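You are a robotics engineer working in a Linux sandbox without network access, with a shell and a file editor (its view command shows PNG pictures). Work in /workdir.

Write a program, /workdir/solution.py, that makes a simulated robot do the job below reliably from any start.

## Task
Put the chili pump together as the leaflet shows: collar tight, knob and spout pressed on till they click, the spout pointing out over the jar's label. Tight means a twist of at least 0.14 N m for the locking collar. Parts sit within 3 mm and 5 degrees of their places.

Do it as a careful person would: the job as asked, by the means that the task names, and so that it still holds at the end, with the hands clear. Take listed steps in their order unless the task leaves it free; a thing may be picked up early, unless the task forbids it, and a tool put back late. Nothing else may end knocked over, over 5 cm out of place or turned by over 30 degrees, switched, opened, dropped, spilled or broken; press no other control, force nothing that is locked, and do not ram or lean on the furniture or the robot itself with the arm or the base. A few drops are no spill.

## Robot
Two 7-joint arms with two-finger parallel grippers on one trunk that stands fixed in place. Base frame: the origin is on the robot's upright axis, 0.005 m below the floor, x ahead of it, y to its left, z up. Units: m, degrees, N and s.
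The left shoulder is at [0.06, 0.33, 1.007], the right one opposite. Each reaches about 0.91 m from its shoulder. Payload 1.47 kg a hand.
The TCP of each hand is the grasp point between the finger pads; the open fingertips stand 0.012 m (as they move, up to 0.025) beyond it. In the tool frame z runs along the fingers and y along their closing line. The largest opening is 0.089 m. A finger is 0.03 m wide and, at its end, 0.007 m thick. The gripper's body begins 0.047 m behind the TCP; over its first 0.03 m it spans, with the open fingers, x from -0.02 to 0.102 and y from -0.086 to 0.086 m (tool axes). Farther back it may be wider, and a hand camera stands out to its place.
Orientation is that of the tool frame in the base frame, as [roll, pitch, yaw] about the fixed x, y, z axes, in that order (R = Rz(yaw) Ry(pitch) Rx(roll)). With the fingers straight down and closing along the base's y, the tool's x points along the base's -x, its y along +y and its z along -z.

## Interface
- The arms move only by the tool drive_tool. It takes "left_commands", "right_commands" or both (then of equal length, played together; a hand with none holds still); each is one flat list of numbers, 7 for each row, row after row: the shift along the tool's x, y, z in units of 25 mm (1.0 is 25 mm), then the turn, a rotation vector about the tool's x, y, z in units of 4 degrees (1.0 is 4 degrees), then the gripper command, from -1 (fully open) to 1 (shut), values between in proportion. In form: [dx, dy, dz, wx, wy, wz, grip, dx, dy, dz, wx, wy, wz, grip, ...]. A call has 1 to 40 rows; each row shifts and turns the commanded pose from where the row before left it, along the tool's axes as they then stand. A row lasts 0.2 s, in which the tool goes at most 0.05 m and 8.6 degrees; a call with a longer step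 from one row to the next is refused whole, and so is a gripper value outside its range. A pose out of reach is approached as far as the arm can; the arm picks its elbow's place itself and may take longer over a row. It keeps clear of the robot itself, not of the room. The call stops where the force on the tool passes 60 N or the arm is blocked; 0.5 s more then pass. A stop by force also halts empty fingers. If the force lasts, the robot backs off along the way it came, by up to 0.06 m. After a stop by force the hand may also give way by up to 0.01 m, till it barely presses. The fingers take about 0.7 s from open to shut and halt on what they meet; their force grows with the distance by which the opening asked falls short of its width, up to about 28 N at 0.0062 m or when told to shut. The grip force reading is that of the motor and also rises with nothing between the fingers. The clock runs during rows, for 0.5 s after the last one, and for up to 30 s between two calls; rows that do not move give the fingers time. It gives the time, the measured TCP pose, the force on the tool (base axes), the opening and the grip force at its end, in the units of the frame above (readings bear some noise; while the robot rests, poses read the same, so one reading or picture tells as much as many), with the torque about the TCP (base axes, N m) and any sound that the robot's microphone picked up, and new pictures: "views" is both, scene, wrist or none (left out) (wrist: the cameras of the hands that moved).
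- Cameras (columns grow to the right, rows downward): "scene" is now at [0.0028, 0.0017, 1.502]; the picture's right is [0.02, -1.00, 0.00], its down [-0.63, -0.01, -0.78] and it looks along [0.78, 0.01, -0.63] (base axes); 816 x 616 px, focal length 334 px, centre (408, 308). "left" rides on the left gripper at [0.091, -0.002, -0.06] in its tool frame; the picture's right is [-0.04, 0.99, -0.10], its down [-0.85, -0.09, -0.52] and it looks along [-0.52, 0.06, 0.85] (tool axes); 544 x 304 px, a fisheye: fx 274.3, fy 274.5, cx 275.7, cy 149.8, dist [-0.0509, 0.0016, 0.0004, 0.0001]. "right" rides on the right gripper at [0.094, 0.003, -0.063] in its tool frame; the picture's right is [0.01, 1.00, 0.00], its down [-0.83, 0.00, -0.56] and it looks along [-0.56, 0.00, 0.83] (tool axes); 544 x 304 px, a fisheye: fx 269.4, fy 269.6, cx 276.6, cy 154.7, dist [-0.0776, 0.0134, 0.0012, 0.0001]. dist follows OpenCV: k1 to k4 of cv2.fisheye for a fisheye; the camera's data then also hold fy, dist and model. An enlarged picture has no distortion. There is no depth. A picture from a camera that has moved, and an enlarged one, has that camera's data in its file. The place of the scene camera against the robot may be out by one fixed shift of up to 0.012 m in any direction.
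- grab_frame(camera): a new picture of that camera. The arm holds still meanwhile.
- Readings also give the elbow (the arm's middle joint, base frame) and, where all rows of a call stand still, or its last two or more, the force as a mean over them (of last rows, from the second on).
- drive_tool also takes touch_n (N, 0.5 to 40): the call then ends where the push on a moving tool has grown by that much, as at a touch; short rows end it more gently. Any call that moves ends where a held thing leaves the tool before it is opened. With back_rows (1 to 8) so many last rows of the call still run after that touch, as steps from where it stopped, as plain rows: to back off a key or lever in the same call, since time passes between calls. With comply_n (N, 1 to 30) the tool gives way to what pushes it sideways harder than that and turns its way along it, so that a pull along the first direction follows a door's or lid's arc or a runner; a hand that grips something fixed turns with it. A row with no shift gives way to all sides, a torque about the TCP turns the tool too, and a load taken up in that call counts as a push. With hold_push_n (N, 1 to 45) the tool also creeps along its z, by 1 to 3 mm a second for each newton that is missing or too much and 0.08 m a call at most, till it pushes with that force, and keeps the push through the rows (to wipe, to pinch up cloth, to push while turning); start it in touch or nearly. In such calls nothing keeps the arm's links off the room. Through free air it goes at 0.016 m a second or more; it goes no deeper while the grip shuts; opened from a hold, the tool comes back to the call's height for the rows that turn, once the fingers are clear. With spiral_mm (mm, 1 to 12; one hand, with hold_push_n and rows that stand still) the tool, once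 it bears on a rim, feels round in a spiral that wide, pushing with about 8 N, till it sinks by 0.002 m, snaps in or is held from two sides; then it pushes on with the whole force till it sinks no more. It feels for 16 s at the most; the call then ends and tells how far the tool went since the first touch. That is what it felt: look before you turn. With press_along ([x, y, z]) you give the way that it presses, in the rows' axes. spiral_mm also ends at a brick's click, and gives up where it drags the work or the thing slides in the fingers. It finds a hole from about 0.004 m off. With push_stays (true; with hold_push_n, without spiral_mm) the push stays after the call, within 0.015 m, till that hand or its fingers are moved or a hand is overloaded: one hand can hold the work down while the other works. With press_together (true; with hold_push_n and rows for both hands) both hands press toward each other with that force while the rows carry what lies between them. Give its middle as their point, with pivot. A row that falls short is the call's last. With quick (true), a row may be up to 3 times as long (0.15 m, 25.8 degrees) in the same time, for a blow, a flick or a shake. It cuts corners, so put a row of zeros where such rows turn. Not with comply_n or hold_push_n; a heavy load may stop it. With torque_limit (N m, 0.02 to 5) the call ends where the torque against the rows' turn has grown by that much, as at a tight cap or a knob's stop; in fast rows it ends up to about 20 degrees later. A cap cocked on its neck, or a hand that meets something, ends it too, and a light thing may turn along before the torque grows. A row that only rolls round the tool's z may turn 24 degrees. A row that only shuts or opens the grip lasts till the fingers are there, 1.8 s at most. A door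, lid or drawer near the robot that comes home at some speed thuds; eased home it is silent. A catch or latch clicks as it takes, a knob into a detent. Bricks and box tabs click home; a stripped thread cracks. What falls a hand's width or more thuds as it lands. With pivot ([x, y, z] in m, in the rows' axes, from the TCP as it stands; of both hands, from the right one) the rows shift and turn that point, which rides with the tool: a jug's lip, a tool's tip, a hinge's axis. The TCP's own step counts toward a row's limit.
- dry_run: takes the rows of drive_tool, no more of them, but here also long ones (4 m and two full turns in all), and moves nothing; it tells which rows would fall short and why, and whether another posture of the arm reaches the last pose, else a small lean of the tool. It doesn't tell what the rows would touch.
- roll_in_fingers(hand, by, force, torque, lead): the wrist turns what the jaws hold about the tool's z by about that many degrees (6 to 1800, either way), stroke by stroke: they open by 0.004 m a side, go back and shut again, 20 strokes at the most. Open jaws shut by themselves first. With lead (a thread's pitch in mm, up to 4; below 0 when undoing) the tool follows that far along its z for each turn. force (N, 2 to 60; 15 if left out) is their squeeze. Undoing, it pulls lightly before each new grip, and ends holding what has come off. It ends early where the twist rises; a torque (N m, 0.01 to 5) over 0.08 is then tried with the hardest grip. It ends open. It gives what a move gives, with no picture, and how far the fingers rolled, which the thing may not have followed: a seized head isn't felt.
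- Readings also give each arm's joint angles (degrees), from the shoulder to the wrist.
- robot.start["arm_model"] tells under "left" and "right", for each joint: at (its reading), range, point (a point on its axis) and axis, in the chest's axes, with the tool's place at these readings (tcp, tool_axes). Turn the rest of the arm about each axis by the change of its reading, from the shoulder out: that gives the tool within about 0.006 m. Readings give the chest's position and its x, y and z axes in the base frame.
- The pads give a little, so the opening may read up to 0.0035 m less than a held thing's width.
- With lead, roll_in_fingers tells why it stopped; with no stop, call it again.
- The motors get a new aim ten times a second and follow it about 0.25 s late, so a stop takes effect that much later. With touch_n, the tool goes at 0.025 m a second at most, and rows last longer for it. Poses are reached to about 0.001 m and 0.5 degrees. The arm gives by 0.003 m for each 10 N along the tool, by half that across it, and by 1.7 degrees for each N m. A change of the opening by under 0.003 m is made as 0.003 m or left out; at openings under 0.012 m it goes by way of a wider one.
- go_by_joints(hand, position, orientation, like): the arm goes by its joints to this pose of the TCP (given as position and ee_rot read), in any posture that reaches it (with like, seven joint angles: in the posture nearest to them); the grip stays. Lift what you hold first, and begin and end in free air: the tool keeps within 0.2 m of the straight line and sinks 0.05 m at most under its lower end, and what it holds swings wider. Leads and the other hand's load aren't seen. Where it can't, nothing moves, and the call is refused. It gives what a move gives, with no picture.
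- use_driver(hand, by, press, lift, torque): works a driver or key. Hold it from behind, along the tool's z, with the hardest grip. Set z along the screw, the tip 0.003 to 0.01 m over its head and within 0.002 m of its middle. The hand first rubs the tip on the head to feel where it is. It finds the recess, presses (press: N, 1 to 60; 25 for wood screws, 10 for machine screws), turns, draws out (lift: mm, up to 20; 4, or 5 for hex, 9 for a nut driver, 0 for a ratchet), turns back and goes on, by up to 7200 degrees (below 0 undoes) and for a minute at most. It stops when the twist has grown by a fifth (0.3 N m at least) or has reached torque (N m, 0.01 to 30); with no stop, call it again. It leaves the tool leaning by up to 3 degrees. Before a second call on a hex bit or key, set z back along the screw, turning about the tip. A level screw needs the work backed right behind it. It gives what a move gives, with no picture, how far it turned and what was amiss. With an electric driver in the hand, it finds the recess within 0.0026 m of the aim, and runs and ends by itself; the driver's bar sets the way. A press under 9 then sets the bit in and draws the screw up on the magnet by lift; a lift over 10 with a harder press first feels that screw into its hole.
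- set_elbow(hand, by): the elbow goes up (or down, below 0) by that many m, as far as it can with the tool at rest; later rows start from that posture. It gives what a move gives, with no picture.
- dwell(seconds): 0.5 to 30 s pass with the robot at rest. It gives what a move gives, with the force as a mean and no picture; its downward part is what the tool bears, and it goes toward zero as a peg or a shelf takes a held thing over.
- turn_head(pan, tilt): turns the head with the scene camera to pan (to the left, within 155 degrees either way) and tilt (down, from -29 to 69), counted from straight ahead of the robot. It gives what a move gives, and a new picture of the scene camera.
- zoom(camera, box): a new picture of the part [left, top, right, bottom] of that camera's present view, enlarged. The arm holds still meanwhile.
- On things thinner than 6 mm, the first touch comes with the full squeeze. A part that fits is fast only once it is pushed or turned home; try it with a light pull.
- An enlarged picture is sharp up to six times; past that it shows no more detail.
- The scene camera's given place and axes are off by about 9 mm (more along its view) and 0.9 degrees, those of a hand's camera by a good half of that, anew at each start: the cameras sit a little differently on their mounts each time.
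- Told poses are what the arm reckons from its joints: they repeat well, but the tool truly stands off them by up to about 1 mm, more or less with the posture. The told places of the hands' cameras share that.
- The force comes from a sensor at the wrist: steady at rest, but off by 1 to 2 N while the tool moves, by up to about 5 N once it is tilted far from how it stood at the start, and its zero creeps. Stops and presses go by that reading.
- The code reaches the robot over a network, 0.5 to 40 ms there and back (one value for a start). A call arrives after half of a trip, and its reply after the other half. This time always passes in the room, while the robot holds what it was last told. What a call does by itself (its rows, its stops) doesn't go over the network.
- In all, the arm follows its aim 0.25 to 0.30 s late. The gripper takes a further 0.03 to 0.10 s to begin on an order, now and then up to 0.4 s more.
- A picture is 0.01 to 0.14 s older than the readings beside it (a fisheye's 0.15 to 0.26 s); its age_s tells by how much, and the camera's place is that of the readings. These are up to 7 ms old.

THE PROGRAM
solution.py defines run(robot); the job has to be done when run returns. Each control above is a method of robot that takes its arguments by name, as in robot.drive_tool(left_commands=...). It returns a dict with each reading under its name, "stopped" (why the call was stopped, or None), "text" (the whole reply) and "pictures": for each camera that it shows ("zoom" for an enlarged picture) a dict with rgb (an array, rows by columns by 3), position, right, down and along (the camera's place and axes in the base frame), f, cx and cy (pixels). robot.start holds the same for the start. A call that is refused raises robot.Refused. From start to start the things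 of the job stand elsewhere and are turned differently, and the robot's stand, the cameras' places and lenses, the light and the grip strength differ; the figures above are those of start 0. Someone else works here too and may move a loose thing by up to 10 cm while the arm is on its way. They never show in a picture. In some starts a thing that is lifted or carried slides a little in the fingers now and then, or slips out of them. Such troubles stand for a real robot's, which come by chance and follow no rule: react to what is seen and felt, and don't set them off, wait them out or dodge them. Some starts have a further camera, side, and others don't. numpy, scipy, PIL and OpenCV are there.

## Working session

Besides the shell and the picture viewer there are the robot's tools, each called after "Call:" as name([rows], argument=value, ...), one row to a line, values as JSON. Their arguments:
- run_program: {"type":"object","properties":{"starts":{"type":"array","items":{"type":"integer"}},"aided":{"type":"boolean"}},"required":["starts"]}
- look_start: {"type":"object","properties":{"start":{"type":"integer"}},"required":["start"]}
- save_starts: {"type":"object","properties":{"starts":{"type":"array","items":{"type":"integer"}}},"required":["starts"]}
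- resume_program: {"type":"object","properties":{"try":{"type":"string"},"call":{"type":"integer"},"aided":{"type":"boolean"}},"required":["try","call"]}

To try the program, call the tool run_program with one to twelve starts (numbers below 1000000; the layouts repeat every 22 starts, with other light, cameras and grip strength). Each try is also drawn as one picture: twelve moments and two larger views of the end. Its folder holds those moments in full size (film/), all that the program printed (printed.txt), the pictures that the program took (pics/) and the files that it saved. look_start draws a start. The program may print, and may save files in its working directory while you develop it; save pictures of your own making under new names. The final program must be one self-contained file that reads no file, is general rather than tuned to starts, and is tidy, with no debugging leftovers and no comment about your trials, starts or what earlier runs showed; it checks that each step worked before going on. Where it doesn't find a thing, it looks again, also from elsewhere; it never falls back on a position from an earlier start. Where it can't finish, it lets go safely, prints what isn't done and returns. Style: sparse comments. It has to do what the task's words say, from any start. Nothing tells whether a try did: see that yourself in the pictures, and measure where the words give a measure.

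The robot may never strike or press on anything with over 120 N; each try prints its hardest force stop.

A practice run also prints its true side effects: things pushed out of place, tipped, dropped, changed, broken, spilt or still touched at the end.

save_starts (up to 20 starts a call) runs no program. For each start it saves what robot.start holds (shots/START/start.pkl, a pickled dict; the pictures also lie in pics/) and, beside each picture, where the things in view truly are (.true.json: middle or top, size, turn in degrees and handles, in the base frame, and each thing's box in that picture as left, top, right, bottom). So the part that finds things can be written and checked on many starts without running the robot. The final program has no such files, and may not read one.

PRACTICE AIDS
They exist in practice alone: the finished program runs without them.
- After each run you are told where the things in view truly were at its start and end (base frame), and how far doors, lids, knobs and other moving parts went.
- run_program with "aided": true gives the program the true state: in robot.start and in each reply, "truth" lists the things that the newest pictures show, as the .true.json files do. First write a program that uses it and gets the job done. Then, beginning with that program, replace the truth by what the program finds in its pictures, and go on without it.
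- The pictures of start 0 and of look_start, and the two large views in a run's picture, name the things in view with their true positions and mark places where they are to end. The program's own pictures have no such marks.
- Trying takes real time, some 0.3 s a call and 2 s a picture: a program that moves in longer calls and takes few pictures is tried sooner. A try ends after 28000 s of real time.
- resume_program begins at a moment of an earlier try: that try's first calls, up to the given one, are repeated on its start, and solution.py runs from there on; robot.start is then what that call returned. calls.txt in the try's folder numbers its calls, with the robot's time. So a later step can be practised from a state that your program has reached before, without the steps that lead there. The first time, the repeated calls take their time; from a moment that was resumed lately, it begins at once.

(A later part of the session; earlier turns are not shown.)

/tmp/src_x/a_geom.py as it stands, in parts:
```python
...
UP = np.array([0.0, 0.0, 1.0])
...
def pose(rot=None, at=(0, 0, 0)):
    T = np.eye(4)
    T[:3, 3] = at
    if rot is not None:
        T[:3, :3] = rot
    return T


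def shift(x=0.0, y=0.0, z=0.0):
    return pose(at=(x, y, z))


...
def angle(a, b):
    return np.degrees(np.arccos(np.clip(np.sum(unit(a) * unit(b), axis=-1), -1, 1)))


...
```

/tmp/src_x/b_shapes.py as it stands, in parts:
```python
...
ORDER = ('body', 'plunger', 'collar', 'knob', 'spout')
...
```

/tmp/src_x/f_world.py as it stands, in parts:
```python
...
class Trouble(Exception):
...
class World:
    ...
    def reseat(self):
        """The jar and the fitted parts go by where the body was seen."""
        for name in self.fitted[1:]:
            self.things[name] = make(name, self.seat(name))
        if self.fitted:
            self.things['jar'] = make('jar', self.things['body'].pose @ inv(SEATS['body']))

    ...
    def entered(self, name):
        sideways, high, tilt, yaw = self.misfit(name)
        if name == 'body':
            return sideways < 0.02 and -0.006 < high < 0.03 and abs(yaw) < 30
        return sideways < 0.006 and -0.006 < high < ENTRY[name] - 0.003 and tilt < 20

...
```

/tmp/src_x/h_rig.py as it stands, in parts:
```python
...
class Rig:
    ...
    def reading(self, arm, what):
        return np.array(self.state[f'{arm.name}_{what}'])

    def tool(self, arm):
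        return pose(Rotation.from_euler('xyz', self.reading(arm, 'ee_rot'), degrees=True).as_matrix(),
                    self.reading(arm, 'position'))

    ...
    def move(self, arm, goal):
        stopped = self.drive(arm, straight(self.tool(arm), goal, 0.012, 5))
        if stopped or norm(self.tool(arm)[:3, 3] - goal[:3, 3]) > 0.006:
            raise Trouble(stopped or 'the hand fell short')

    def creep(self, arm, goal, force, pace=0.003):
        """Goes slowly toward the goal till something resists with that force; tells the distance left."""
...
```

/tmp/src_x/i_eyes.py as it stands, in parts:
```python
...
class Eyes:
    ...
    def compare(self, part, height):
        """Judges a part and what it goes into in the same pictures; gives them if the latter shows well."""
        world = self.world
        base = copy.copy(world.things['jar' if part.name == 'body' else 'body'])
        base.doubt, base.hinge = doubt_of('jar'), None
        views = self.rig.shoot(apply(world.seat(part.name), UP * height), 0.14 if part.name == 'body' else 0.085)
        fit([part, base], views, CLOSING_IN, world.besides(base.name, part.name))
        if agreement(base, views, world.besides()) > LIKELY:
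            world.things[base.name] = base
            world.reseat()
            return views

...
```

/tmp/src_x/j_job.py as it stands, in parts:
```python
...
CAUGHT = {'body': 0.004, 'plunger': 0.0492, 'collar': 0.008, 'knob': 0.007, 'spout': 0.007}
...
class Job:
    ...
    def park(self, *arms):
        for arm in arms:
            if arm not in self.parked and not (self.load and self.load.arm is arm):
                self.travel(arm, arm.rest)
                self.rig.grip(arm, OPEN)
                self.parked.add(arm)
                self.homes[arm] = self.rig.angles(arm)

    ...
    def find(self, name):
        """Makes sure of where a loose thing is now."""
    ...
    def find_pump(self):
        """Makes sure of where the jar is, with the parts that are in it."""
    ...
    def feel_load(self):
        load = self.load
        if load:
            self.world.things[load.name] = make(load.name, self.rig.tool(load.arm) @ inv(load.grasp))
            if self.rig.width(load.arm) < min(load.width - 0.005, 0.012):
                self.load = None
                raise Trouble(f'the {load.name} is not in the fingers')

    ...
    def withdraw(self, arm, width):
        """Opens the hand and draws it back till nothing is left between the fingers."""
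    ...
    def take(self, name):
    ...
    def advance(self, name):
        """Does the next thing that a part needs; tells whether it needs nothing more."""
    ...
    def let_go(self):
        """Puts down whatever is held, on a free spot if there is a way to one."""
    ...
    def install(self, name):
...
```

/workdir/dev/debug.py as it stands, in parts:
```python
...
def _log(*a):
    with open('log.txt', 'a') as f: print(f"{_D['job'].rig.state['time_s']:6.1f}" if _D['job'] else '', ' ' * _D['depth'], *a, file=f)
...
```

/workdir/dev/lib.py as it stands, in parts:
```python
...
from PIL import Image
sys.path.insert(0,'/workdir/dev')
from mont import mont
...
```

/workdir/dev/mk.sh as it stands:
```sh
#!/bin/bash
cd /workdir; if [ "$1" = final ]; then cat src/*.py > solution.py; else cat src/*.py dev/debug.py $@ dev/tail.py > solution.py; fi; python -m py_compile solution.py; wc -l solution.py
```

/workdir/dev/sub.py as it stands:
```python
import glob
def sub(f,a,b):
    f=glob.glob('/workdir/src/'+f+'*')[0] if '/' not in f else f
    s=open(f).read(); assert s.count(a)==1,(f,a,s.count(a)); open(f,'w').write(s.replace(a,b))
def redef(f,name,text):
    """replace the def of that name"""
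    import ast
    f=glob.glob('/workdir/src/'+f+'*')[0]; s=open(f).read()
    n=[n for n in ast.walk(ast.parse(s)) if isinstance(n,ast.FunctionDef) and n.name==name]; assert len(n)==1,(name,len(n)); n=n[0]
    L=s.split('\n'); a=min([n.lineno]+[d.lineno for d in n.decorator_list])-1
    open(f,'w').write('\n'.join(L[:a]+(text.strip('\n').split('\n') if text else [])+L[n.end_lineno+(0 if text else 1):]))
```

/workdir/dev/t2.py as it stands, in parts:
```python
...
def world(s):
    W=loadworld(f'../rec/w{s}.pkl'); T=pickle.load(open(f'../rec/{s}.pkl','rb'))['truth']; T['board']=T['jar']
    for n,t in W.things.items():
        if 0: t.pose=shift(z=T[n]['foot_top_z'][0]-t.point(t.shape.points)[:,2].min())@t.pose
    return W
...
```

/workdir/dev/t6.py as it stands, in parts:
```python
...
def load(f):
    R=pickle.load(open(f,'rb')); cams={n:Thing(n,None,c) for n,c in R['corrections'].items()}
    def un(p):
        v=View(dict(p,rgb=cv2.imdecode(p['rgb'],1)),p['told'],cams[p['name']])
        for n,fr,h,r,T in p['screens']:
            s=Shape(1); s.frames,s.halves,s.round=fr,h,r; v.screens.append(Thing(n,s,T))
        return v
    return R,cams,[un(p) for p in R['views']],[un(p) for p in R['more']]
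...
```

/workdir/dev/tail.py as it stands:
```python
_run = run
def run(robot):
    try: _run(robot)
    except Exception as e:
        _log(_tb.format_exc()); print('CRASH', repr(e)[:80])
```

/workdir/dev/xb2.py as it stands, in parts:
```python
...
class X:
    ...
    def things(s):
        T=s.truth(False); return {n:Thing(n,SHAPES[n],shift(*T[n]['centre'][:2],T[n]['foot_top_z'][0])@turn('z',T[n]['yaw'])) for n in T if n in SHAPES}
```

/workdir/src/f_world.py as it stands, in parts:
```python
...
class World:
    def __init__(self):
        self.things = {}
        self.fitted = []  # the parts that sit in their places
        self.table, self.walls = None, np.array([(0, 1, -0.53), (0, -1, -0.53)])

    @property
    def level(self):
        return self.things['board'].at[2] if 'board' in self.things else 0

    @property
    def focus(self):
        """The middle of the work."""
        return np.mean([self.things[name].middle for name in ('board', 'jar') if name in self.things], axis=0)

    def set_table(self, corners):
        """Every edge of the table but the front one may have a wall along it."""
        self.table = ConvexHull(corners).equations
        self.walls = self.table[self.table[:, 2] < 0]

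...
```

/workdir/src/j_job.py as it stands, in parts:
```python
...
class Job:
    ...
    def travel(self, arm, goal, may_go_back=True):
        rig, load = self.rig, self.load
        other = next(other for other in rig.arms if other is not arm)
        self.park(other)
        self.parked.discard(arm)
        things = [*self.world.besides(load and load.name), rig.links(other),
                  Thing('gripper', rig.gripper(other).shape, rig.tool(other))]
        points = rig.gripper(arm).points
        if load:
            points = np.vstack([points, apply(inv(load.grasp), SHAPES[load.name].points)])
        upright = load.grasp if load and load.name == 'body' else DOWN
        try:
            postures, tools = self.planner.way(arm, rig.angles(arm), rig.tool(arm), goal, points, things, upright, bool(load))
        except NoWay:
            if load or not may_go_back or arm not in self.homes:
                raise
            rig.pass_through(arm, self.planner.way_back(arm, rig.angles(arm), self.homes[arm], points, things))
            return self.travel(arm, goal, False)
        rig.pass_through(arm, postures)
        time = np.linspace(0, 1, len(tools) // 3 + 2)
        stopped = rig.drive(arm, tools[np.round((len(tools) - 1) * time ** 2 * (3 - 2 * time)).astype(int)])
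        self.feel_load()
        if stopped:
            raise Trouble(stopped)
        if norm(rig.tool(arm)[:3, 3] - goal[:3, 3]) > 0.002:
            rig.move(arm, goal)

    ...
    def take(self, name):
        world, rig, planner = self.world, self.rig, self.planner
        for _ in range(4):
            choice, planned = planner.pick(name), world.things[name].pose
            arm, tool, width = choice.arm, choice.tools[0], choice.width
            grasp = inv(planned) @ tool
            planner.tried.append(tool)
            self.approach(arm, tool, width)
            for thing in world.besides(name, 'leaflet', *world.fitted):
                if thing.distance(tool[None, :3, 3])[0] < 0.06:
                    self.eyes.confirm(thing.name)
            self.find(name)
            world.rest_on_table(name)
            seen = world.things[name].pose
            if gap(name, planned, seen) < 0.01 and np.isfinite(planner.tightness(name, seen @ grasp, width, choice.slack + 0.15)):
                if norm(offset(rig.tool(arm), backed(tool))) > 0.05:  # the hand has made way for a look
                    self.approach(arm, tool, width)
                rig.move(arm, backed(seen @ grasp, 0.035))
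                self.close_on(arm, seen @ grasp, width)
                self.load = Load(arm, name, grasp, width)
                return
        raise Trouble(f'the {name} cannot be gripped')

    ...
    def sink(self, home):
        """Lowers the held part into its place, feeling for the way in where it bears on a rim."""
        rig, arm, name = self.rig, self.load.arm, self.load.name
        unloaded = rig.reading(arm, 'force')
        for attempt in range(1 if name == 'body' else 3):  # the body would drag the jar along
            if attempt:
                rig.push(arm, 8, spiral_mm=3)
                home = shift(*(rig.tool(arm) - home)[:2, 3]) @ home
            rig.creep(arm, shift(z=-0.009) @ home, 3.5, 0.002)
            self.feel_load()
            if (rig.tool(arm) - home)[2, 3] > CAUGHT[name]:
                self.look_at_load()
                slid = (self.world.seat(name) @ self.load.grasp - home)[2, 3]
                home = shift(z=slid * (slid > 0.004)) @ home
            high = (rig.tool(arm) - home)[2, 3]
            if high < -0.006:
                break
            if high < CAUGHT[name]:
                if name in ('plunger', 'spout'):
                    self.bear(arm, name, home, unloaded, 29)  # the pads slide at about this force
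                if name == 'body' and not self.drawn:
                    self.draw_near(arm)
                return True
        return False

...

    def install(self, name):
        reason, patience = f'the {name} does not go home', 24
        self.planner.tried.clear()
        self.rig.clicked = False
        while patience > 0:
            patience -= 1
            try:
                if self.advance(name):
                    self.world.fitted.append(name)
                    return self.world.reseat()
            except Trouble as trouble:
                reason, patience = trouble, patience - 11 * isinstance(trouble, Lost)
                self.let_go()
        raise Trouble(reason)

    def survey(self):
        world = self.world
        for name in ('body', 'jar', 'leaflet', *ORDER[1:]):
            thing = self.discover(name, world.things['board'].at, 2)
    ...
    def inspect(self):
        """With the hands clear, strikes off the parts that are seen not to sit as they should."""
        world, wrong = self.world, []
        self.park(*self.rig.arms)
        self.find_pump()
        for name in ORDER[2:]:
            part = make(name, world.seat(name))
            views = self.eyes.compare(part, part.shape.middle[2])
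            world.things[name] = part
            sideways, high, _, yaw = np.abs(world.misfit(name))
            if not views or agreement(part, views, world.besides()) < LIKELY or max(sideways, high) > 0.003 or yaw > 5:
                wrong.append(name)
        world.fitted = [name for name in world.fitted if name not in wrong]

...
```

View /tmp/m.png

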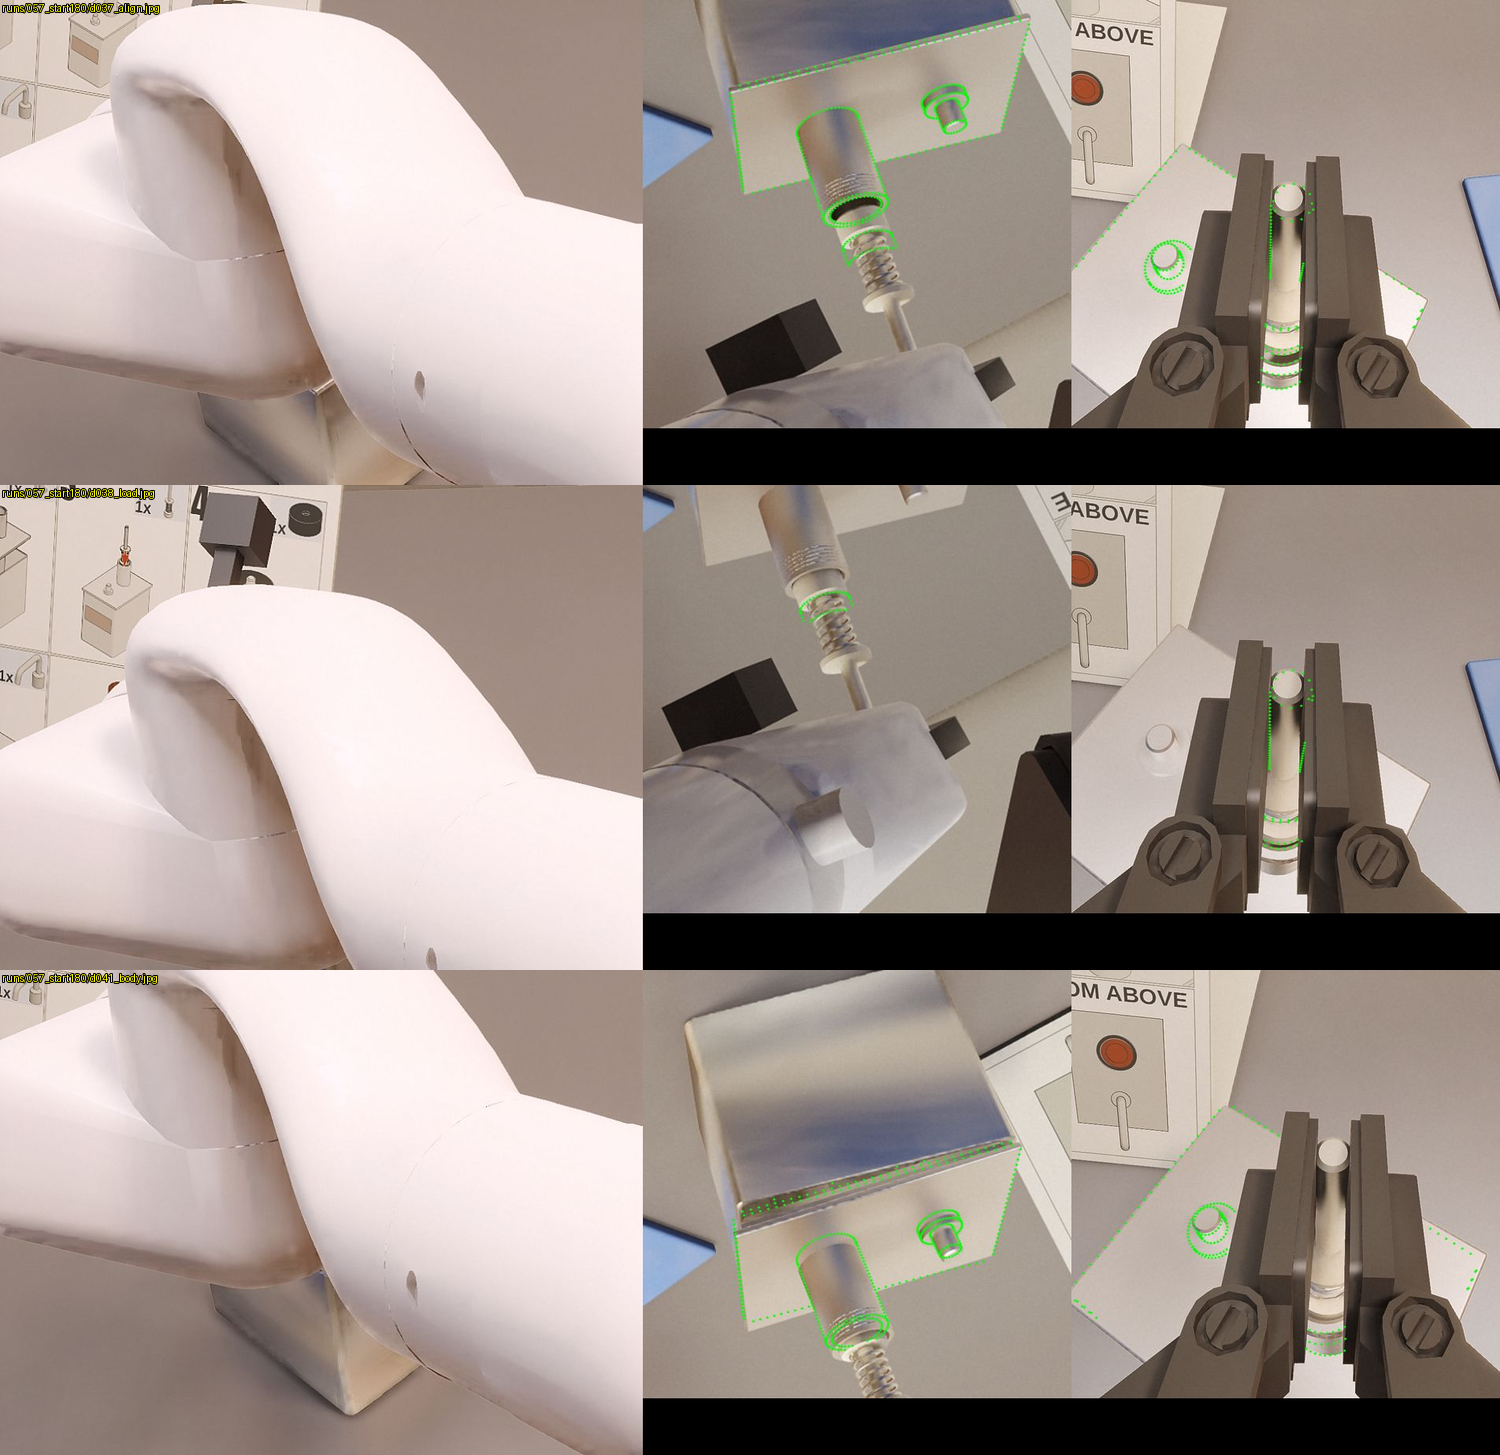

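```bash
cd /workdir; cat > /tmp/e.py <<'EOF'
import sys; sys.path.insert(0,'/workdir/dev')
from sub import *
sub('j_','''        unloaded = rig.reading(arm, 'force')
        for attempt in range(1 if''','''        unloaded, touches = rig.reading(arm, 'force'), []
        for attempt in range(1 if''')
sub('j_','''            self.feel_load()
            if (rig.tool(arm) - home)[2, 3] > CAUGHT[name]:''','''            self.feel_load()
            touches.append(rig.tool(arm)[2, 3])
            if (rig.tool(arm) - home)[2, 3] > CAUGHT[name]:''')
sub('j_','''            if high < CAUGHT[name]:
                if name in''','''            if high < CAUGHT[name] or name == 'plunger' and touches[0] - touches[-1] > 0.0025:
                if name in''')
sub('j_','''        self.find(name)
        if world.entered(name):
            self.eyes.compare(''','''        self.find(name)
        if name == 'plunger' and world.body_askew and not world.entered(name):
            world.fitted.clear()
            self.install('body')
            return False
        if world.entered(name):
            self.eyes.compare(''')
sub('f_','''    def set_table(self, corners):''','''    @property
    def body_askew(self):
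        return angle(self.things['body'].pose[:3, 2], UP) > 2

    def set_table(self, corners):''')
sub('j_','''        world, wrong = self.world, []
        self.park(*self.rig.arms)
        self.find_pump()
''','''        world = self.world
        self.park(*self.rig.arms)
        self.find_pump()
        wrong = ['body'] if world.body_askew else []
''')
EOF
python /tmp/e.py; dev/mk.sh
# how tilted does a fitted body look in ordinary runs?
for d in runs/0{45,46,53,54,56,57}_*; do awk -v d=$(basename $d) '/advance plunger/{f=1} f&&/check -> body 0.[6-9]/{match($0,/lean [0-9.]+/); v=substr($0,RSTART+5,RLENGTH-5)+0; if(v>m)m=v} END{if(m>0)print d,m}' $d/log.txt; done; sed -n '/def check/,/def gauge/p' src/i_eyes.py
```

```text
2394 solution.py
045_start139 3.8
057_start180 5.8
    def check(self, thing, views):
        """Refines a thing's pose in close views; tells how well it shows."""
        others = self.world.besides(thing.name)
        thing.doubt, thing.hinge = doubt_of(thing.name), None
        fit([thing], views, CLOSING_IN, others)
        score = agreement(thing, views, others)
        if thing.name in ORDER[1:] and 0.4 < score < 0.72:  # one end may lie on something
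            foot = shift(*thing.middle[:2], thing.point(thing.shape.points)[:, 2].min())
            for T in [foot @ resting(thing.shape, lean @ thing.pose) for lean in (*LEANS[::2], *LEANS @ LEANS)]:
                guess = Thing(thing.name, thing.shape, T, thing.doubt)
                better = trial(guess, views, others, CLOSING_IN)
                if better > score + 0.04:
                    score, thing.pose = better, guess.pose
        if thing.name in ('collar', 'knob') and thing.middle[2] < self.world.level + 0.15:
            over = make(thing.name, thing.pose @ shift(z=2 * thing.shape.halves[0, 2]) @ DOWN)
            if sum(view.support(over, others) - view.support(thing, others) for view in views) @ (-0.5, 1) > 0:
                thing.pose = over.pose  # only the holes tell which way up it lies
        if angle(thing.pose[:3, 2], UP) < 2:
            thing.pose = shift(*thing.middle) @ pose(levelled(thing.pose)[:3, :3]) @ shift(*-thing.shape.middle)
        return score * self.tint(thing, views)

    def confirm(self, name):
        """Whether a thing is still where it was last seen."""
        thing = copy.copy(self.world.things.get(name))
        if thing and self.check(thing, self.close_views(thing)) > SURE:
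            self.world.things[name] = thing
            return True
        return False

    def gauge(self, name):
```

```bash
cd /workdir; grep -n -B2 -A3 "check -> body 0.[6-9].*lean [1-9]" runs/045_start139/log.txt | cut -c1-170 | head -30; cd dev; python t9.py ../runs/057_start173/w064_place.pkl 0.035 > /tmp/o.txt; head -12 /tmp/o.txt | cut -c1-170; tail -5 /tmp/o.txt
```

```text
508- 819.7  let_go 
509- 819.7  advance spout
510: 819.7   check -> body 0.70 [0.6398 0.1225 0.7556] lean 3.8@44 x@-135.8  d093 0.1s
511- 819.7   check -> spout 0.27 [ 0.561  -0.0711  0.7999] lean 99.4@45 x@-176.9  d094 0.1s
512- 819.7   travel left [0.34   0.3299 1.1469] lean 160.0@-48 x@131.7
513- 828.7    . l 40  [0.4869, 0.0697, 1.0774] [-160.1, -6.7, -44.8] F [0.5, 0.7, 0.3] M [-0.11, 0.08, -0.02] w 0.0
--
542- 893.8  let_go 
543- 893.8  advance spout
544: 893.8   check -> body 0.81 [0.6414 0.1238 0.7569] lean 2.0@-113 x@-136.1  d101 0.1s
545- 893.8   check -> spout 0.13 [ 0.5215 -0.0766  0.8374] lean 101.9@36 x@-124.8  d102 0.1s
546- 893.8   travel left [0.34   0.3299 1.1469] lean 160.0@-48 x@131.7
547- 902.9    . l 40  [0.4484, 0.0904, 1.0842] [-168.0, -21.4, -30.2] F [0.6, 0.5, 0.4] M [-0.08, 0.09, -0.04] w 0.0
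ends [0.0216 0.032 ] [   0.69   -0.24    0.82    0.09   -0.51    0.   -167.72] [  0.64  -0.32   0.83  -1.09   0.01   0.   -90.36]
0 [0.82 0.82 0.83 0.83 0.83] [0.69 0.67] -90.0 reach 57 fore 0 clear -0.027 [ 0.66 -0.28  0.83] elbow False
1 [0.82 0.82 0.82 0.83 0.83] [0.69 0.67] -90.0 reach 58 fore 0 clear -0.027 [ 0.67 -0.28  0.82] elbow False
2 [0.82 0.82 0.82 0.83 0.83] [0.69 0.67] -90.0 reach 31 fore 0 clear -0.027 [ 0.66 -0.28  0.82] elbow False
3 [0.82 0.86 0.86 0.86 0.83] [0.69 0.67] -90.0 reach 59 fore 0 clear 0.0 [ 0.67 -0.28  0.86] elbow False
4 [0.82 0.86 0.86 0.86 0.83] [0.69 0.67] -90.0 reach 59 fore 0 clear 0.0 [ 0.67 -0.28  0.86] elbow False
5 [0.82 0.86 0.86 0.86 0.83] [0.69 0.67] -90.0 reach 52 fore 0 clear 0.001 [ 0.66 -0.29  0.86] elbow False
6 [0.82 0.86 0.86 0.87 0.83] [0.69 0.67] -90.0 reach 58 fore 0 clear 0.0 [ 0.67 -0.28  0.86] elbow False
7 [0.82 0.86 0.86 0.87 0.83] [0.69 0.67] -90.0 reach 51 fore 0 clear 0.003 [ 0.69 -0.24  0.82] elbow False
8 [0.82 0.85 0.86 0.87 0.83] [0.69 0.67] -90.0 reach 56 fore 0 clear 0.003 [ 0.69 -0.24  0.82] elbow False
9 [0.82 0.85 0.85 0.87 0.83] [0.69 0.67] -90.0 reach 57 fore 0 clear -0.003 [ 0.67 -0.28  0.85] elbow False
10 [0.82 0.85 0.85 0.87 0.83] [0.69 0.67] -90.0 reach 45 fore 0 clear -0.001 [ 0.66 -0.29  0.85] elbow False
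472 [0.82 0.86 0.86 0.87 0.83] [0.56 0.54] -450.0 reach 0 fore 0 clear 0.001 [ 0.66 -0.24  0.82] elbow False
473 [0.82 0.85 0.86 0.87 0.83] [0.56 0.54] -450.0 reach 0 fore 0 clear 0.0 [ 0.66 -0.24  0.82] elbow False
474 [0.82 0.85 0.85 0.87 0.83] [0.56 0.54] -450.0 reach 0 fore 0 clear 0.0 [ 0.66 -0.24  0.82] elbow False
475 [0.82 0.85 0.85 0.87 0.83] [0.56 0.54] -450.0 reach 0 fore 0 clear 0.0 [ 0.66 -0.24  0.82] elbow False
476 [0.82 0.86 0.86 0.87 0.83] [0.56 0.54] -450.0 reach 0 fore 0 clear 0.001 [ 0.66 -0.24  0.82] elbow False
```

```bash
cd /workdir; cat > /tmp/e.py <<'EOF'
import sys; sys.path.insert(0,'/workdir/dev')
from sub import *
sub('j_','''            world.fitted.clear()
            self.install('body')
            return False
''','''            world.fitted.clear()
            return False
''')
redef('j_','install','''
    def install(self, name):
        """Works on the first part that is not in its place, till this one is."""
        world, reason, patience = self.world, f'the {name} does not go home', 24
        self.planner.tried.clear()
        self.rig.clicked = False
        while name not in world.fitted:
            if patience <= 0:
                raise Trouble(reason)
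            due, patience = ORDER[len(world.fitted)], patience - 1
            try:
                if self.advance(due):
                    world.fitted.append(due)
                    world.reseat()
            except Trouble as trouble:
                reason, patience = trouble, patience - 11 * isinstance(trouble, Lost)
                self.let_go()
''')
EOF
python /tmp/e.py
cat > dev/askew.py <<'EOF'


# dev hook: leaves the body askew once, after it has been counted as fitted
_install = Job.install
def install(self, name):
    if name == 'plunger':
        w, r = self.world, self.rig
        w.fitted.clear(); self.take('body'); arm = self.load.arm; t = r.tool(arm); side = w.things['jar'].pose[:3, int(r.state['time_s']) % 2]
        r.move(arm, shift(z=.012) @ t); r.move(arm, shift(*0.007 * side + .012 * UP) @ t); r.creep(arm, shift(*0.007 * side) @ t, 4)
        self.feel_load(); self.withdraw(arm, .032); w.fitted.append('body'); _log('ASKEW made')
    return _install(self, name)
Job.install = install
EOF
dev/mk.sh dev/askew.py
```

```text
2407 solution.py
```

Call:
run_program(starts=[176,177])

```text
start 176: the program ran to its end; ended at 825 s after 616 calls; force stops 0; side effects: none; picture: runs/058_start176/film.png
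truly, at the start (base frame, m): pump jar middle [0.643, 0.178, 0.808], turned 117.0 degrees; pump body middle [0.649, -0.017, 0.836], turned -94.0 degrees; pump plunger middle [0.686, -0.109, 0.805], turned -11.0 degrees; locking collar middle [0.55, -0.161, 0.765], turned 146.0 degrees; plunger knob middle [0.6, -0.224, 0.757], turned 2.0 degrees; pump spout middle [0.699, -0.229, 0.758], turned -84.0 degrees
truly, at the end (base frame, m): pump jar middle [0.648, 0.175, 0.808], turned 116.0 degrees; pump body middle [0.648, 0.175, 0.843], turned 116.0 degrees; pump plunger middle [0.626, 0.164, 0.924], turned 1.0 degrees; locking collar middle [0.626, 0.164, 0.92], turned 128.0 degrees; plunger knob middle [0.626, 0.164, 0.974], turned -33.0 degrees; pump spout middle [0.706, 0.204, 0.911], turned 118.0 degrees
The pump is put together.

start 177: the program ran to its end; ended at 691 s after 612 calls; force stops 0; side effects: none; picture: runs/058_start177/film.png
truly, at the start (base frame, m): pump jar middle [0.674, 0.215, 0.797], turned 154.0 degrees; pump body middle [0.695, -0.015, 0.825], turned 93.0 degrees; pump plunger middle [0.691, -0.097, 0.794], turned 169.0 degrees; locking collar middle [0.569, -0.004, 0.754], turned 104.0 degrees; plunger knob middle [0.584, -0.14, 0.756], turned -34.0 degrees; pump spout middle [0.714, -0.253, 0.743], turned 157.0 degrees
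truly, at the end (base frame, m): pump jar middle [0.675, 0.215, 0.797], turned 154.0 degrees; pump body middle [0.674, 0.215, 0.832], turned 154.0 degrees; pump plunger middle [0.664, 0.192, 0.913], turned -171.0 degrees; locking collar middle [0.664, 0.192, 0.909], turned 71.0 degrees; plunger knob middle [0.664, 0.192, 0.963], turned 3.0 degrees; pump spout middle [0.703, 0.273, 0.9], turned 154.0 degrees
The pump is put together.
```

```bash
cd /workdir; for s in 176 177; do awk '/ASKEW/{f=1} /advance collar/{exit} f' runs/058_start$s/log.txt | grep -v " \. [lr] " | grep -v travel | cut -c1-130 | head -26; echo; done
```

```text
 218.4  ASKEW made
 218.4  advance plunger
 218.4   check -> body 0.86 [0.6383 0.1767 0.761 ] lean 0.0@-3 x@117.0 tint 1.00  d022 0.1s
 218.4   check -> plunger 0.84 [ 0.688  -0.1089  0.7553] lean 0.0@9 x@0.0 tint 1.00  d023 0.0s
 218.4   pick w023
 218.4   pick -> ('left', np.float64(0.36), '[ 0.6848 -0.107   0.8534] lean 160.0@-30 x@-30.0', '[0.6125 0.1665 0.9721] lean 160.0
 225.9   check -> plunger 0.85 [ 0.6857 -0.1101  0.7571] lean 0.0@-73 x@0.0 tint 1.00  d024 0.1s
 233.2   look_at_load -> 0.62 [ 0.6859 -0.1103  0.7924] lean 0.5@-140 x@0.6  d025 0.1s
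 233.2   place w025
 233.2   place -> ('[0.6129 0.1667 0.9718] lean 160.3@-19 x@-17.9', np.True_) 0.0s
 239.7   align 
 240.9   align -> [0.6131 0.1658 0.9736] lean 159.9@-18 x@-17.8 d026 0.2s
 240.9   sink 
 245.1    bear 
 257.1   sink -> (True, np.float64(-0.0)) 0.0s
 260.0  advance -> ('plunger', False, array([ 0.0005, -0.    ,  0.234 ,  0.    ])) 1.2s
 260.0  advance plunger
 260.0   check -> body 0.83 [0.6391 0.1756 0.7614] lean 0.0@-4 x@117.0 tint 1.00  d027 0.1s
 260.0   gauge -> True 0.72 [ 0.0006 -0.002   0.2367  0.    ]  d028 0.9s
 260.0  advance -> ('plunger', True, array([ 0.0004, -0.002 ,  0.2749,  0.    ])) 1.2s

 203.1  ASKEW made
 203.1  advance plunger
 203.1   check -> body 0.85 [0.669  0.1992 0.7574] lean 4.3@70 x@154.2 tint 1.00  d022 0.1s
 203.1   check -> plunger 0.87 [ 0.6923 -0.0967  0.747 ] lean 0.0@4 x@0.0 tint 1.00  d023 0.0s
 203.1  advance -> ('plunger', False, array([ 0.2744, -0.1437,  4.3365,  0.    ])) 0.2s
 203.1  advance body
 203.1   check -> jar 0.73 [0.674  0.2092 0.7354] lean 3.6@66 x@153.6 tint 1.00  d024 0.1s
 203.1   check -> body 0.85 [0.669  0.199  0.7574] lean 4.4@70 x@154.2 tint 1.00  d025 0.1s
 203.1   pick w025
 203.1   pick -> ('left', np.float64(0.01), '[0.6619 0.1871 0.9063] lean 175.7@-110 x@-25.9', '[0.6669 0.1955 0.9   ] lean 176.9@-
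 206.4   check -> jar 0.78 [0.675  0.2117 0.7351] lean 2.2@64 x@154.0 tint 1.00  d026 0.1s
 206.4   check -> body 0.87 [0.6688 0.1992 0.7572] lean 4.4@70 x@154.1 tint 1.00  d027 0.1s
 212.4   look_at_load -> 0.80 [0.6685 0.1993 0.7572] lean 4.4@71 x@154.2  d028 0.2s
 212.4   place w028
 212.4   place -> ('[0.666  0.195  0.8997] lean 177.7@-114 x@-26.6', np.True_) 0.0s
 212.4   align 
 215.2   align -> [0.6644 0.1938 0.8992] lean 179.3@-160 x@-26.5 d029 0.4s
 216.3   align 
 217.5   align -> [0.6637 0.1927 0.8985] lean 179.7@98 x@-26.2 d030 0.2s
 217.5   sink 
 221.1    draw_near 
 221.1   sink -> (True, np.float64(0.0004)) 0.0s
 224.0  advance -> ('body', False, array([ 0.0003,  0.0005,  0.2275, -0.1056])) 1.8s
 224.0  advance body
 224.0   check -> jar 0.81 [0.6762 0.2148 0.735 ] lean 0.0@-31 x@154.1 tint 1.00  d031 0.1s
 224.0   check -> body 0.83 [0.6764 0.2147 0.7514] lean 0.0@-31 x@154.0 tint 1.00  d032 0.1s
```

```bash
cd /workdir; dev/mk.sh final; cp solution.py /tmp/final_059.py; rm -rf /tmp/src_059; cp -r src /tmp/src_059; python -m pyflakes solution.py 2>&1 | head; grep -nE "open\(|pickle|imwrite|truth|_log|print\(" solution.py; awk 'length>140' solution.py | wc -l
```

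```text
2300 solution.py
python3.13: No module named pyflakes
2295:        print(f'Stopped: {trouble}.')
2300:    print('Not done: ' + ', '.join(missing) + '.' if missing else 'The pump is put together.')
0
```

Call:
run_program(starts=[200,201,202,203,204,205,206,207,208,209,210,211])

```text
start 200: the program ran to its end; ended at 929 s after 673 calls; force stops 0; side effects: none; picture: runs/059_start200/film.png
truly, at the start (base frame, m): pump jar middle [0.688, 0.164, 0.808], turned -40.0 degrees; pump body middle [0.66, 0.007, 0.837], turned 94.0 degrees; pump plunger middle [0.718, -0.089, 0.806], turned 130.0 degrees; locking collar middle [0.628, -0.095, 0.765], turned 15.0 degrees; plunger knob middle [0.553, -0.006, 0.757], turned 130.0 degrees; pump spout middle [0.705, -0.184, 0.764], turned -92.0 degrees
truly, at the end (base frame, m): pump jar middle [0.69, 0.157, 0.808], turned -41.0 degrees; pump body middle [0.69, 0.156, 0.844], turned -41.0 degrees; pump plunger middle [0.706, 0.175, 0.925], turned 148.0 degrees; locking collar middle [0.706, 0.175, 0.92], turned 41.0 degrees; plunger knob middle [0.706, 0.175, 0.974], turned 119.0 degrees; pump spout middle [0.647, 0.108, 0.911], turned -42.0 degrees
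The pump is put together.

start 201: the program ran to its end; ended at 760 s after 563 calls; force stops 1, the hardest at 60 N; side effects: none; picture: runs/059_start201/film.png
truly, at the start (base frame, m): pump jar middle [0.618, 0.017, 0.803], turned 100.0 degrees; pump body middle [0.59, -0.163, 0.831], turned 68.0 degrees; pump plunger middle [0.618, -0.277, 0.8], turned -96.0 degrees; locking collar middle [0.512, -0.245, 0.76], turned -152.0 degrees; plunger knob middle [0.482, -0.298, 0.762], turned -166.0 degrees; pump spout middle [0.594, -0.413, 0.753], turned -119.0 degrees; pump parts board middle [0.581, -0.245, 0.758], turned -108.0 degrees
truly, at the end (base frame, m): pump jar middle [0.623, 0.016, 0.803], turned 98.0 degrees; pump body middle [0.623, 0.016, 0.838], turned 99.0 degrees; pump plunger middle [0.598, 0.012, 0.919], turned -74.0 degrees; locking collar middle [0.598, 0.012, 0.915], turned -108.0 degrees; plunger knob middle [0.598, 0.012, 0.969], turned 157.0 degrees; pump spout middle [0.687, 0.025, 0.906], turned 99.0 degrees
The pump is put together.

start 202: the program ran to its end; ended at 738 s after 534 calls; force stops 0; side effects: none; picture: runs/059_start202/film.png
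truly, at the start (base frame, m): pump jar middle [0.715, 0.149, 0.805], turned 136.0 degrees; pump body middle [0.695, -0.054, 0.834], turned -155.0 degrees; pump plunger middle [0.744, -0.171, 0.803], turned -25.0 degrees; locking collar middle [0.687, -0.178, 0.762], turned 142.0 degrees; plunger knob middle [0.612, -0.253, 0.764], turned 85.0 degrees; pump spout middle [0.704, -0.302, 0.756], turned -147.0 degrees; pump parts board middle [0.7, -0.147, 0.76], turned -94.0 degrees
truly, at the end (base frame, m): pump jar middle [0.715, 0.149, 0.805], turned 136.0 degrees; pump body middle [0.715, 0.148, 0.841], turned 136.0 degrees; pump plunger middle [0.697, 0.13, 0.922], turned 37.0 degrees; locking collar middle [0.697, 0.13, 0.917], turned 129.0 degrees; plunger knob middle [0.697, 0.13, 0.971], turned 54.0 degrees; pump spout middle [0.76, 0.195, 0.908], turned 136.0 degrees
The pump is put together.

start 203: the program ran to its end; ended at 732 s after 562 calls; force stops 0; side effects: none; picture: runs/059_start203/film.png
truly, at the start (base frame, m): pump jar middle [0.644, 0.246, 0.806], turned -9.0 degrees; pump body middle [0.689, 0.036, 0.835], turned -127.0 degrees; pump plunger middle [0.694, -0.081, 0.804], turned -55.0 degrees; locking collar middle [0.551, -0.022, 0.753], turned -111.0 degrees; plunger knob middle [0.595, -0.178, 0.765], turned -73.0 degrees; pump spout middle [0.72, -0.183, 0.759], turned 30.0 degrees
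truly, at the end (base frame, m): pump jar middle [0.651, 0.242, 0.806], turned -9.0 degrees; pump body middle [0.651, 0.241, 0.842], turned -9.0 degrees; pump plunger middle [0.655, 0.265, 0.923], turned -38.0 degrees; locking collar middle [0.655, 0.266, 0.919], turned -78.0 degrees; plunger knob middle [0.655, 0.265, 0.973], turned -21.0 degrees; pump spout middle [0.64, 0.177, 0.91], turned -10.0 degrees
The pump is put together.

start 204: the program ran to its end; ended at 693 s after 511 calls; force stops 0; side effects: none; picture: runs/059_start204/film.png
truly, at the start (base frame, m): pump jar middle [0.659, 0.199, 0.801], turned -153.0 degrees; pump body middle [0.646, -0.005, 0.829], turned 105.0 degrees; pump plunger middle [0.695, -0.071, 0.798], turned 125.0 degrees; locking collar middle [0.73, -0.124, 0.758], turned 29.0 degrees; plunger knob middle [0.523, -0.188, 0.75], turned 76.0 degrees; pump spout middle [0.649, -0.154, 0.757], turned -33.0 degrees
truly, at the end (base frame, m): pump jar middle [0.661, 0.2, 0.801], turned -154.0 degrees; pump body middle [0.661, 0.199, 0.836], turned -154.0 degrees; pump plunger middle [0.673, 0.177, 0.917], turned 133.0 degrees; locking collar middle [0.672, 0.177, 0.913], turned 2.0 degrees; plunger knob middle [0.673, 0.177, 0.967], turned 132.0 degrees; pump spout middle [0.631, 0.257, 0.904], turned -151.0 degrees
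The pump is put together.

start 205: the program ran to its end; ended at 744 s after 553 calls; force stops 0; side effects: none; picture: runs/059_start205/film.png
truly, at the start (base frame, m): pump jar middle [0.638, 0.122, 0.805], turned -135.0 degrees; pump body middle [0.616, -0.068, 0.833], turned 103.0 degrees; pump plunger middle [0.684, -0.142, 0.802], turned 7.0 degrees; locking collar middle [0.738, -0.136, 0.759], turned -7.0 degrees; plunger knob middle [0.601, -0.193, 0.764], turned -100.0 degrees; pump spout middle [0.728, -0.227, 0.758], turned -4.0 degrees; pump parts board middle [0.636, -0.129, 0.76], turned -81.0 degrees
truly, at the end (base frame, m): pump jar middle [0.648, 0.121, 0.805], turned -137.0 degrees; pump body middle [0.648, 0.121, 0.84], turned -136.0 degrees; pump plunger middle [0.665, 0.103, 0.921], turned 51.0 degrees; locking collar middle [0.665, 0.103, 0.917], turned 22.0 degrees; plunger knob middle [0.665, 0.103, 0.971], turned -71.0 degrees; pump spout middle [0.603, 0.168, 0.908], turned -136.0 degrees
The pump is put together.

start 206: the program ran to its end; ended at 620 s after 510 calls; force stops 0; side effects: none; picture: runs/059_start206/film.png
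truly, at the start (base frame, m): pump jar middle [0.527, 0.41, 0.807], turned -163.0 degrees; pump body middle [0.571, 0.249, 0.836], turned -74.0 degrees; pump plunger middle [0.645, 0.158, 0.805], turned -151.0 degrees; locking collar middle [0.722, 0.125, 0.759], turned 45.0 degrees; plunger knob middle [0.626, 0.104, 0.766], turned -1.0 degrees; pump spout middle [0.696, 0.028, 0.753], turned 98.0 degrees; pump leaflet middle [0.753, 0.601, 0.877], turned -93.0 degrees; pump parts board middle [0.597, 0.166, 0.762], turned -76.0 degrees
truly, at the end (base frame, m): pump jar middle [0.527, 0.41, 0.807], turned -162.0 degrees; pump body middle [0.526, 0.41, 0.843], turned -162.0 degrees; pump plunger middle [0.534, 0.386, 0.924], turned -133.0 degrees; locking collar middle [0.534, 0.386, 0.919], turned 62.0 degrees; plunger knob middle [0.534, 0.386, 0.973], turned -29.0 degrees; pump spout middle [0.506, 0.472, 0.91], turned -162.0 degrees
The pump is put together.

start 207: the program ran to its end; ended at 873 s after 650 calls; force stops 0; side effects: none; picture: runs/059_start207/film.png
truly, at the start (base frame, m): pump jar middle [0.727, 0.158, 0.797], turned -60.0 degrees; pump body middle [0.702, -0.05, 0.826], turned 84.0 degrees; pump plunger middle [0.746, -0.142, 0.795], turned 91.0 degrees; locking collar middle [0.657, -0.154, 0.754], turned -63.0 degrees; plunger knob middle [0.58, -0.232, 0.746], turned -54.0 degrees; pump spout middle [0.695, -0.304, 0.743], turned -148.0 degrees; pump parts board middle [0.704, -0.116, 0.752], turned -98.0 degrees
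truly, at the end (base frame, m): pump jar middle [0.727, 0.158, 0.797], turned -60.0 degrees; pump body middle [0.728, 0.158, 0.833], turned -60.0 degrees; pump plunger middle [0.749, 0.17, 0.914], turned 92.0 degrees; locking collar middle [0.749, 0.171, 0.909], turned -25.0 degrees; plunger knob middle [0.749, 0.17, 0.963], turned -53.0 degrees; pump spout middle [0.671, 0.126, 0.9], turned -61.0 degrees
The pump is put together.

start 208: the program ran to its end; ended at 755 s after 589 calls; force stops 0; side effects: none; picture: runs/059_start208/film.png
truly, at the start (base frame, m): pump jar middle [0.692, 0.164, 0.807], turned 66.0 degrees; pump body middle [0.714, -0.018, 0.835], turned -27.0 degrees; pump plunger middle [0.717, -0.138, 0.804], turned -107.0 degrees; locking collar middle [0.58, -0.029, 0.764], turned -4.0 degrees; plunger knob middle [0.616, -0.165, 0.766], turned -54.0 degrees; pump spout middle [0.709, -0.255, 0.758], turned -70.0 degrees
truly, at the end (base frame, m): pump jar middle [0.691, 0.164, 0.807], turned 66.0 degrees; pump body middle [0.691, 0.164, 0.842], turned 65.0 degrees; pump plunger middle [0.668, 0.174, 0.923], turned -117.0 degrees; locking collar middle [0.669, 0.174, 0.919], turned -18.0 degrees; plunger knob middle [0.668, 0.174, 0.973], turned -31.0 degrees; pump spout middle [0.75, 0.137, 0.91], turned 65.0 degrees
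The pump is put together.

start 209: the program ran to its end; ended at 809 s after 612 calls; force stops 0; side effects: none; picture: runs/059_start209/film.png
truly, at the start (base frame, m): pump jar middle [0.625, 0.007, 0.797], turned -54.0 degrees; pump body middle [0.573, -0.175, 0.825], turned 75.0 degrees; pump plunger middle [0.602, -0.278, 0.794], turned 100.0 degrees; locking collar middle [0.476, -0.275, 0.754], turned -22.0 degrees; plunger knob middle [0.473, -0.342, 0.756], turned 34.0 degrees; pump spout middle [0.664, -0.389, 0.743], turned 10.0 degrees; pump parts board middle [0.561, -0.249, 0.752], turned -101.0 degrees
truly, at the end (base frame, m): pump jar middle [0.627, 0.007, 0.797], turned -54.0 degrees; pump body middle [0.627, 0.006, 0.832], turned -55.0 degrees; pump plunger middle [0.648, 0.021, 0.913], turned 151.0 degrees; locking collar middle [0.648, 0.021, 0.909], turned -31.0 degrees; plunger knob middle [0.648, 0.021, 0.963], turned 10.0 degrees; pump spout middle [0.574, -0.031, 0.9], turned -55.0 degrees
The pump is put together.

start 210: the program ran to its end; ended at 694 s after 530 calls; force stops 0; side effects: none; picture: runs/059_start210/film.png
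truly, at the start (base frame, m): pump jar middle [0.653, 0.182, 0.808], turned -117.0 degrees; pump body middle [0.616, -0.024, 0.837], turned 81.0 degrees; pump plunger middle [0.671, -0.123, 0.806], turned 18.0 degrees; locking collar middle [0.59, -0.161, 0.765], turned -81.0 degrees; plunger knob middle [0.74, -0.09, 0.757], turned -1.0 degrees; pump spout middle [0.748, -0.234, 0.754], turned -7.0 degrees
truly, at the end (base frame, m): pump jar middle [0.651, 0.179, 0.808], turned -117.0 degrees; pump body middle [0.651, 0.178, 0.844], turned -117.0 degrees; pump plunger middle [0.674, 0.167, 0.925], turned 36.0 degrees; locking collar middle [0.674, 0.167, 0.92], turned -37.0 degrees; plunger knob middle [0.674, 0.167, 0.974], turned 18.0 degrees; pump spout middle [0.593, 0.207, 0.911], turned -116.0 degrees
The pump is put together.

start 211: the program ran to its end; ended at 701 s after 518 calls; force stops 0; side effects: none; picture: runs/059_start211/film.png
truly, at the start (base frame, m): pump jar middle [0.614, 0.053, 0.797], turned 127.0 degrees; pump body middle [0.605, -0.096, 0.825], turned -87.0 degrees; pump plunger middle [0.659, -0.197, 0.794], turned 169.0 degrees; locking collar middle [0.705, -0.225, 0.754], turned -155.0 degrees; plunger knob middle [0.602, -0.188, 0.756], turned -48.0 degrees; pump spout middle [0.581, -0.355, 0.743], turned 170.0 degrees; pump parts board middle [0.613, -0.18, 0.752], turned -86.0 degrees
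truly, at the end (base frame, m): pump jar middle [0.616, 0.052, 0.797], turned 127.0 degrees; pump body middle [0.616, 0.052, 0.832], turned 127.0 degrees; pump plunger middle [0.596, 0.036, 0.913], turned -170.0 degrees; locking collar middle [0.596, 0.037, 0.909], turned -73.0 degrees; plunger knob middle [0.596, 0.036, 0.963], turned 35.0 degrees; pump spout middle [0.668, 0.09, 0.9], turned 127.0 degrees
The pump is put together.
```

```bash
cd /workdir; cat runs/059_start201/printed.txt; grep -iv "drive_tool$\|zoom$\|go_by_joints$\|grab_frame$\|turn_head$" runs/059_start201/calls.txt | head; grep -n -B6 -A2 "60 N\|passe" runs/054_start157/log.txt | cut -c1-230 | head -20
```

```text
The pump is put together.
355- 582.1    snap 
356- 585.1     . l 12 {'hold_push_n': 8} [0.6028, 0.0073, 1.0076] [-179.9, -7.5, -30.1] F [-0.5, 1.0, 8.6] M [0.03, 0.02, 0.0] w 0.0
357- 588.0     . l 12 {'hold_push_n': 16} [0.6027, 0.0072, 1.0075] [-180.0, -7.6, -30.1] F [0.0, 0.4, 16.2] M [0.08, 0.11, 0.0] w 0.0
358- 591.0     . l 12 {'hold_push_n': 24} [0.6027, 0.0069, 1.0074] [-179.9, -8.0, -30.0] F [-0.5, 1.3, 23.9] M [0.16, 0.18, 0.0] w 0.0
359- 593.9     . l 12 {'hold_push_n': 31} [0.6024, 0.007, 1.0073] [-179.9, -8.5, -30.0] F [-0.3, 1.0, 31.0] M [0.18, 0.24, 0.0] w 0.0
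360- 596.9     . l 12 {'hold_push_n': 36} [0.6019, 0.0068, 1.0073] [-179.9, -8.8, -30.1] F [0.0, 0.4, 36.2] M [0.22, 0.27, 0.0] w 0.0
361: 599.1     . l 12 {'hold_push_n': 39} [0.6018, 0.0072, 1.0068] [-179.9, -8.6, -30.1] F [-0.2, 0.8, 2.2] M [-0.03, -0.03, 0.0] w 0.0 heard: snap stopped in row 9 (left hand): the force on the tool passed its limit at 60 N (the 
362- 600.8     . l 6 {'hold_push_n': np.float64(1.3)} [0.6018, 0.0073, 1.0068] [-179.9, -8.6, -30.1] F [-0.4, 0.7, 1.9] M [-0.03, -0.05, 0.0] w 0.0
363- 602.8    . l 7  [0.6015, 0.0071, 1.046] [180.0, -8.6, -30.1] F [-0.7, 0.0, -0.3] M [0.01, -0.1, 0.01] w 0.0
```

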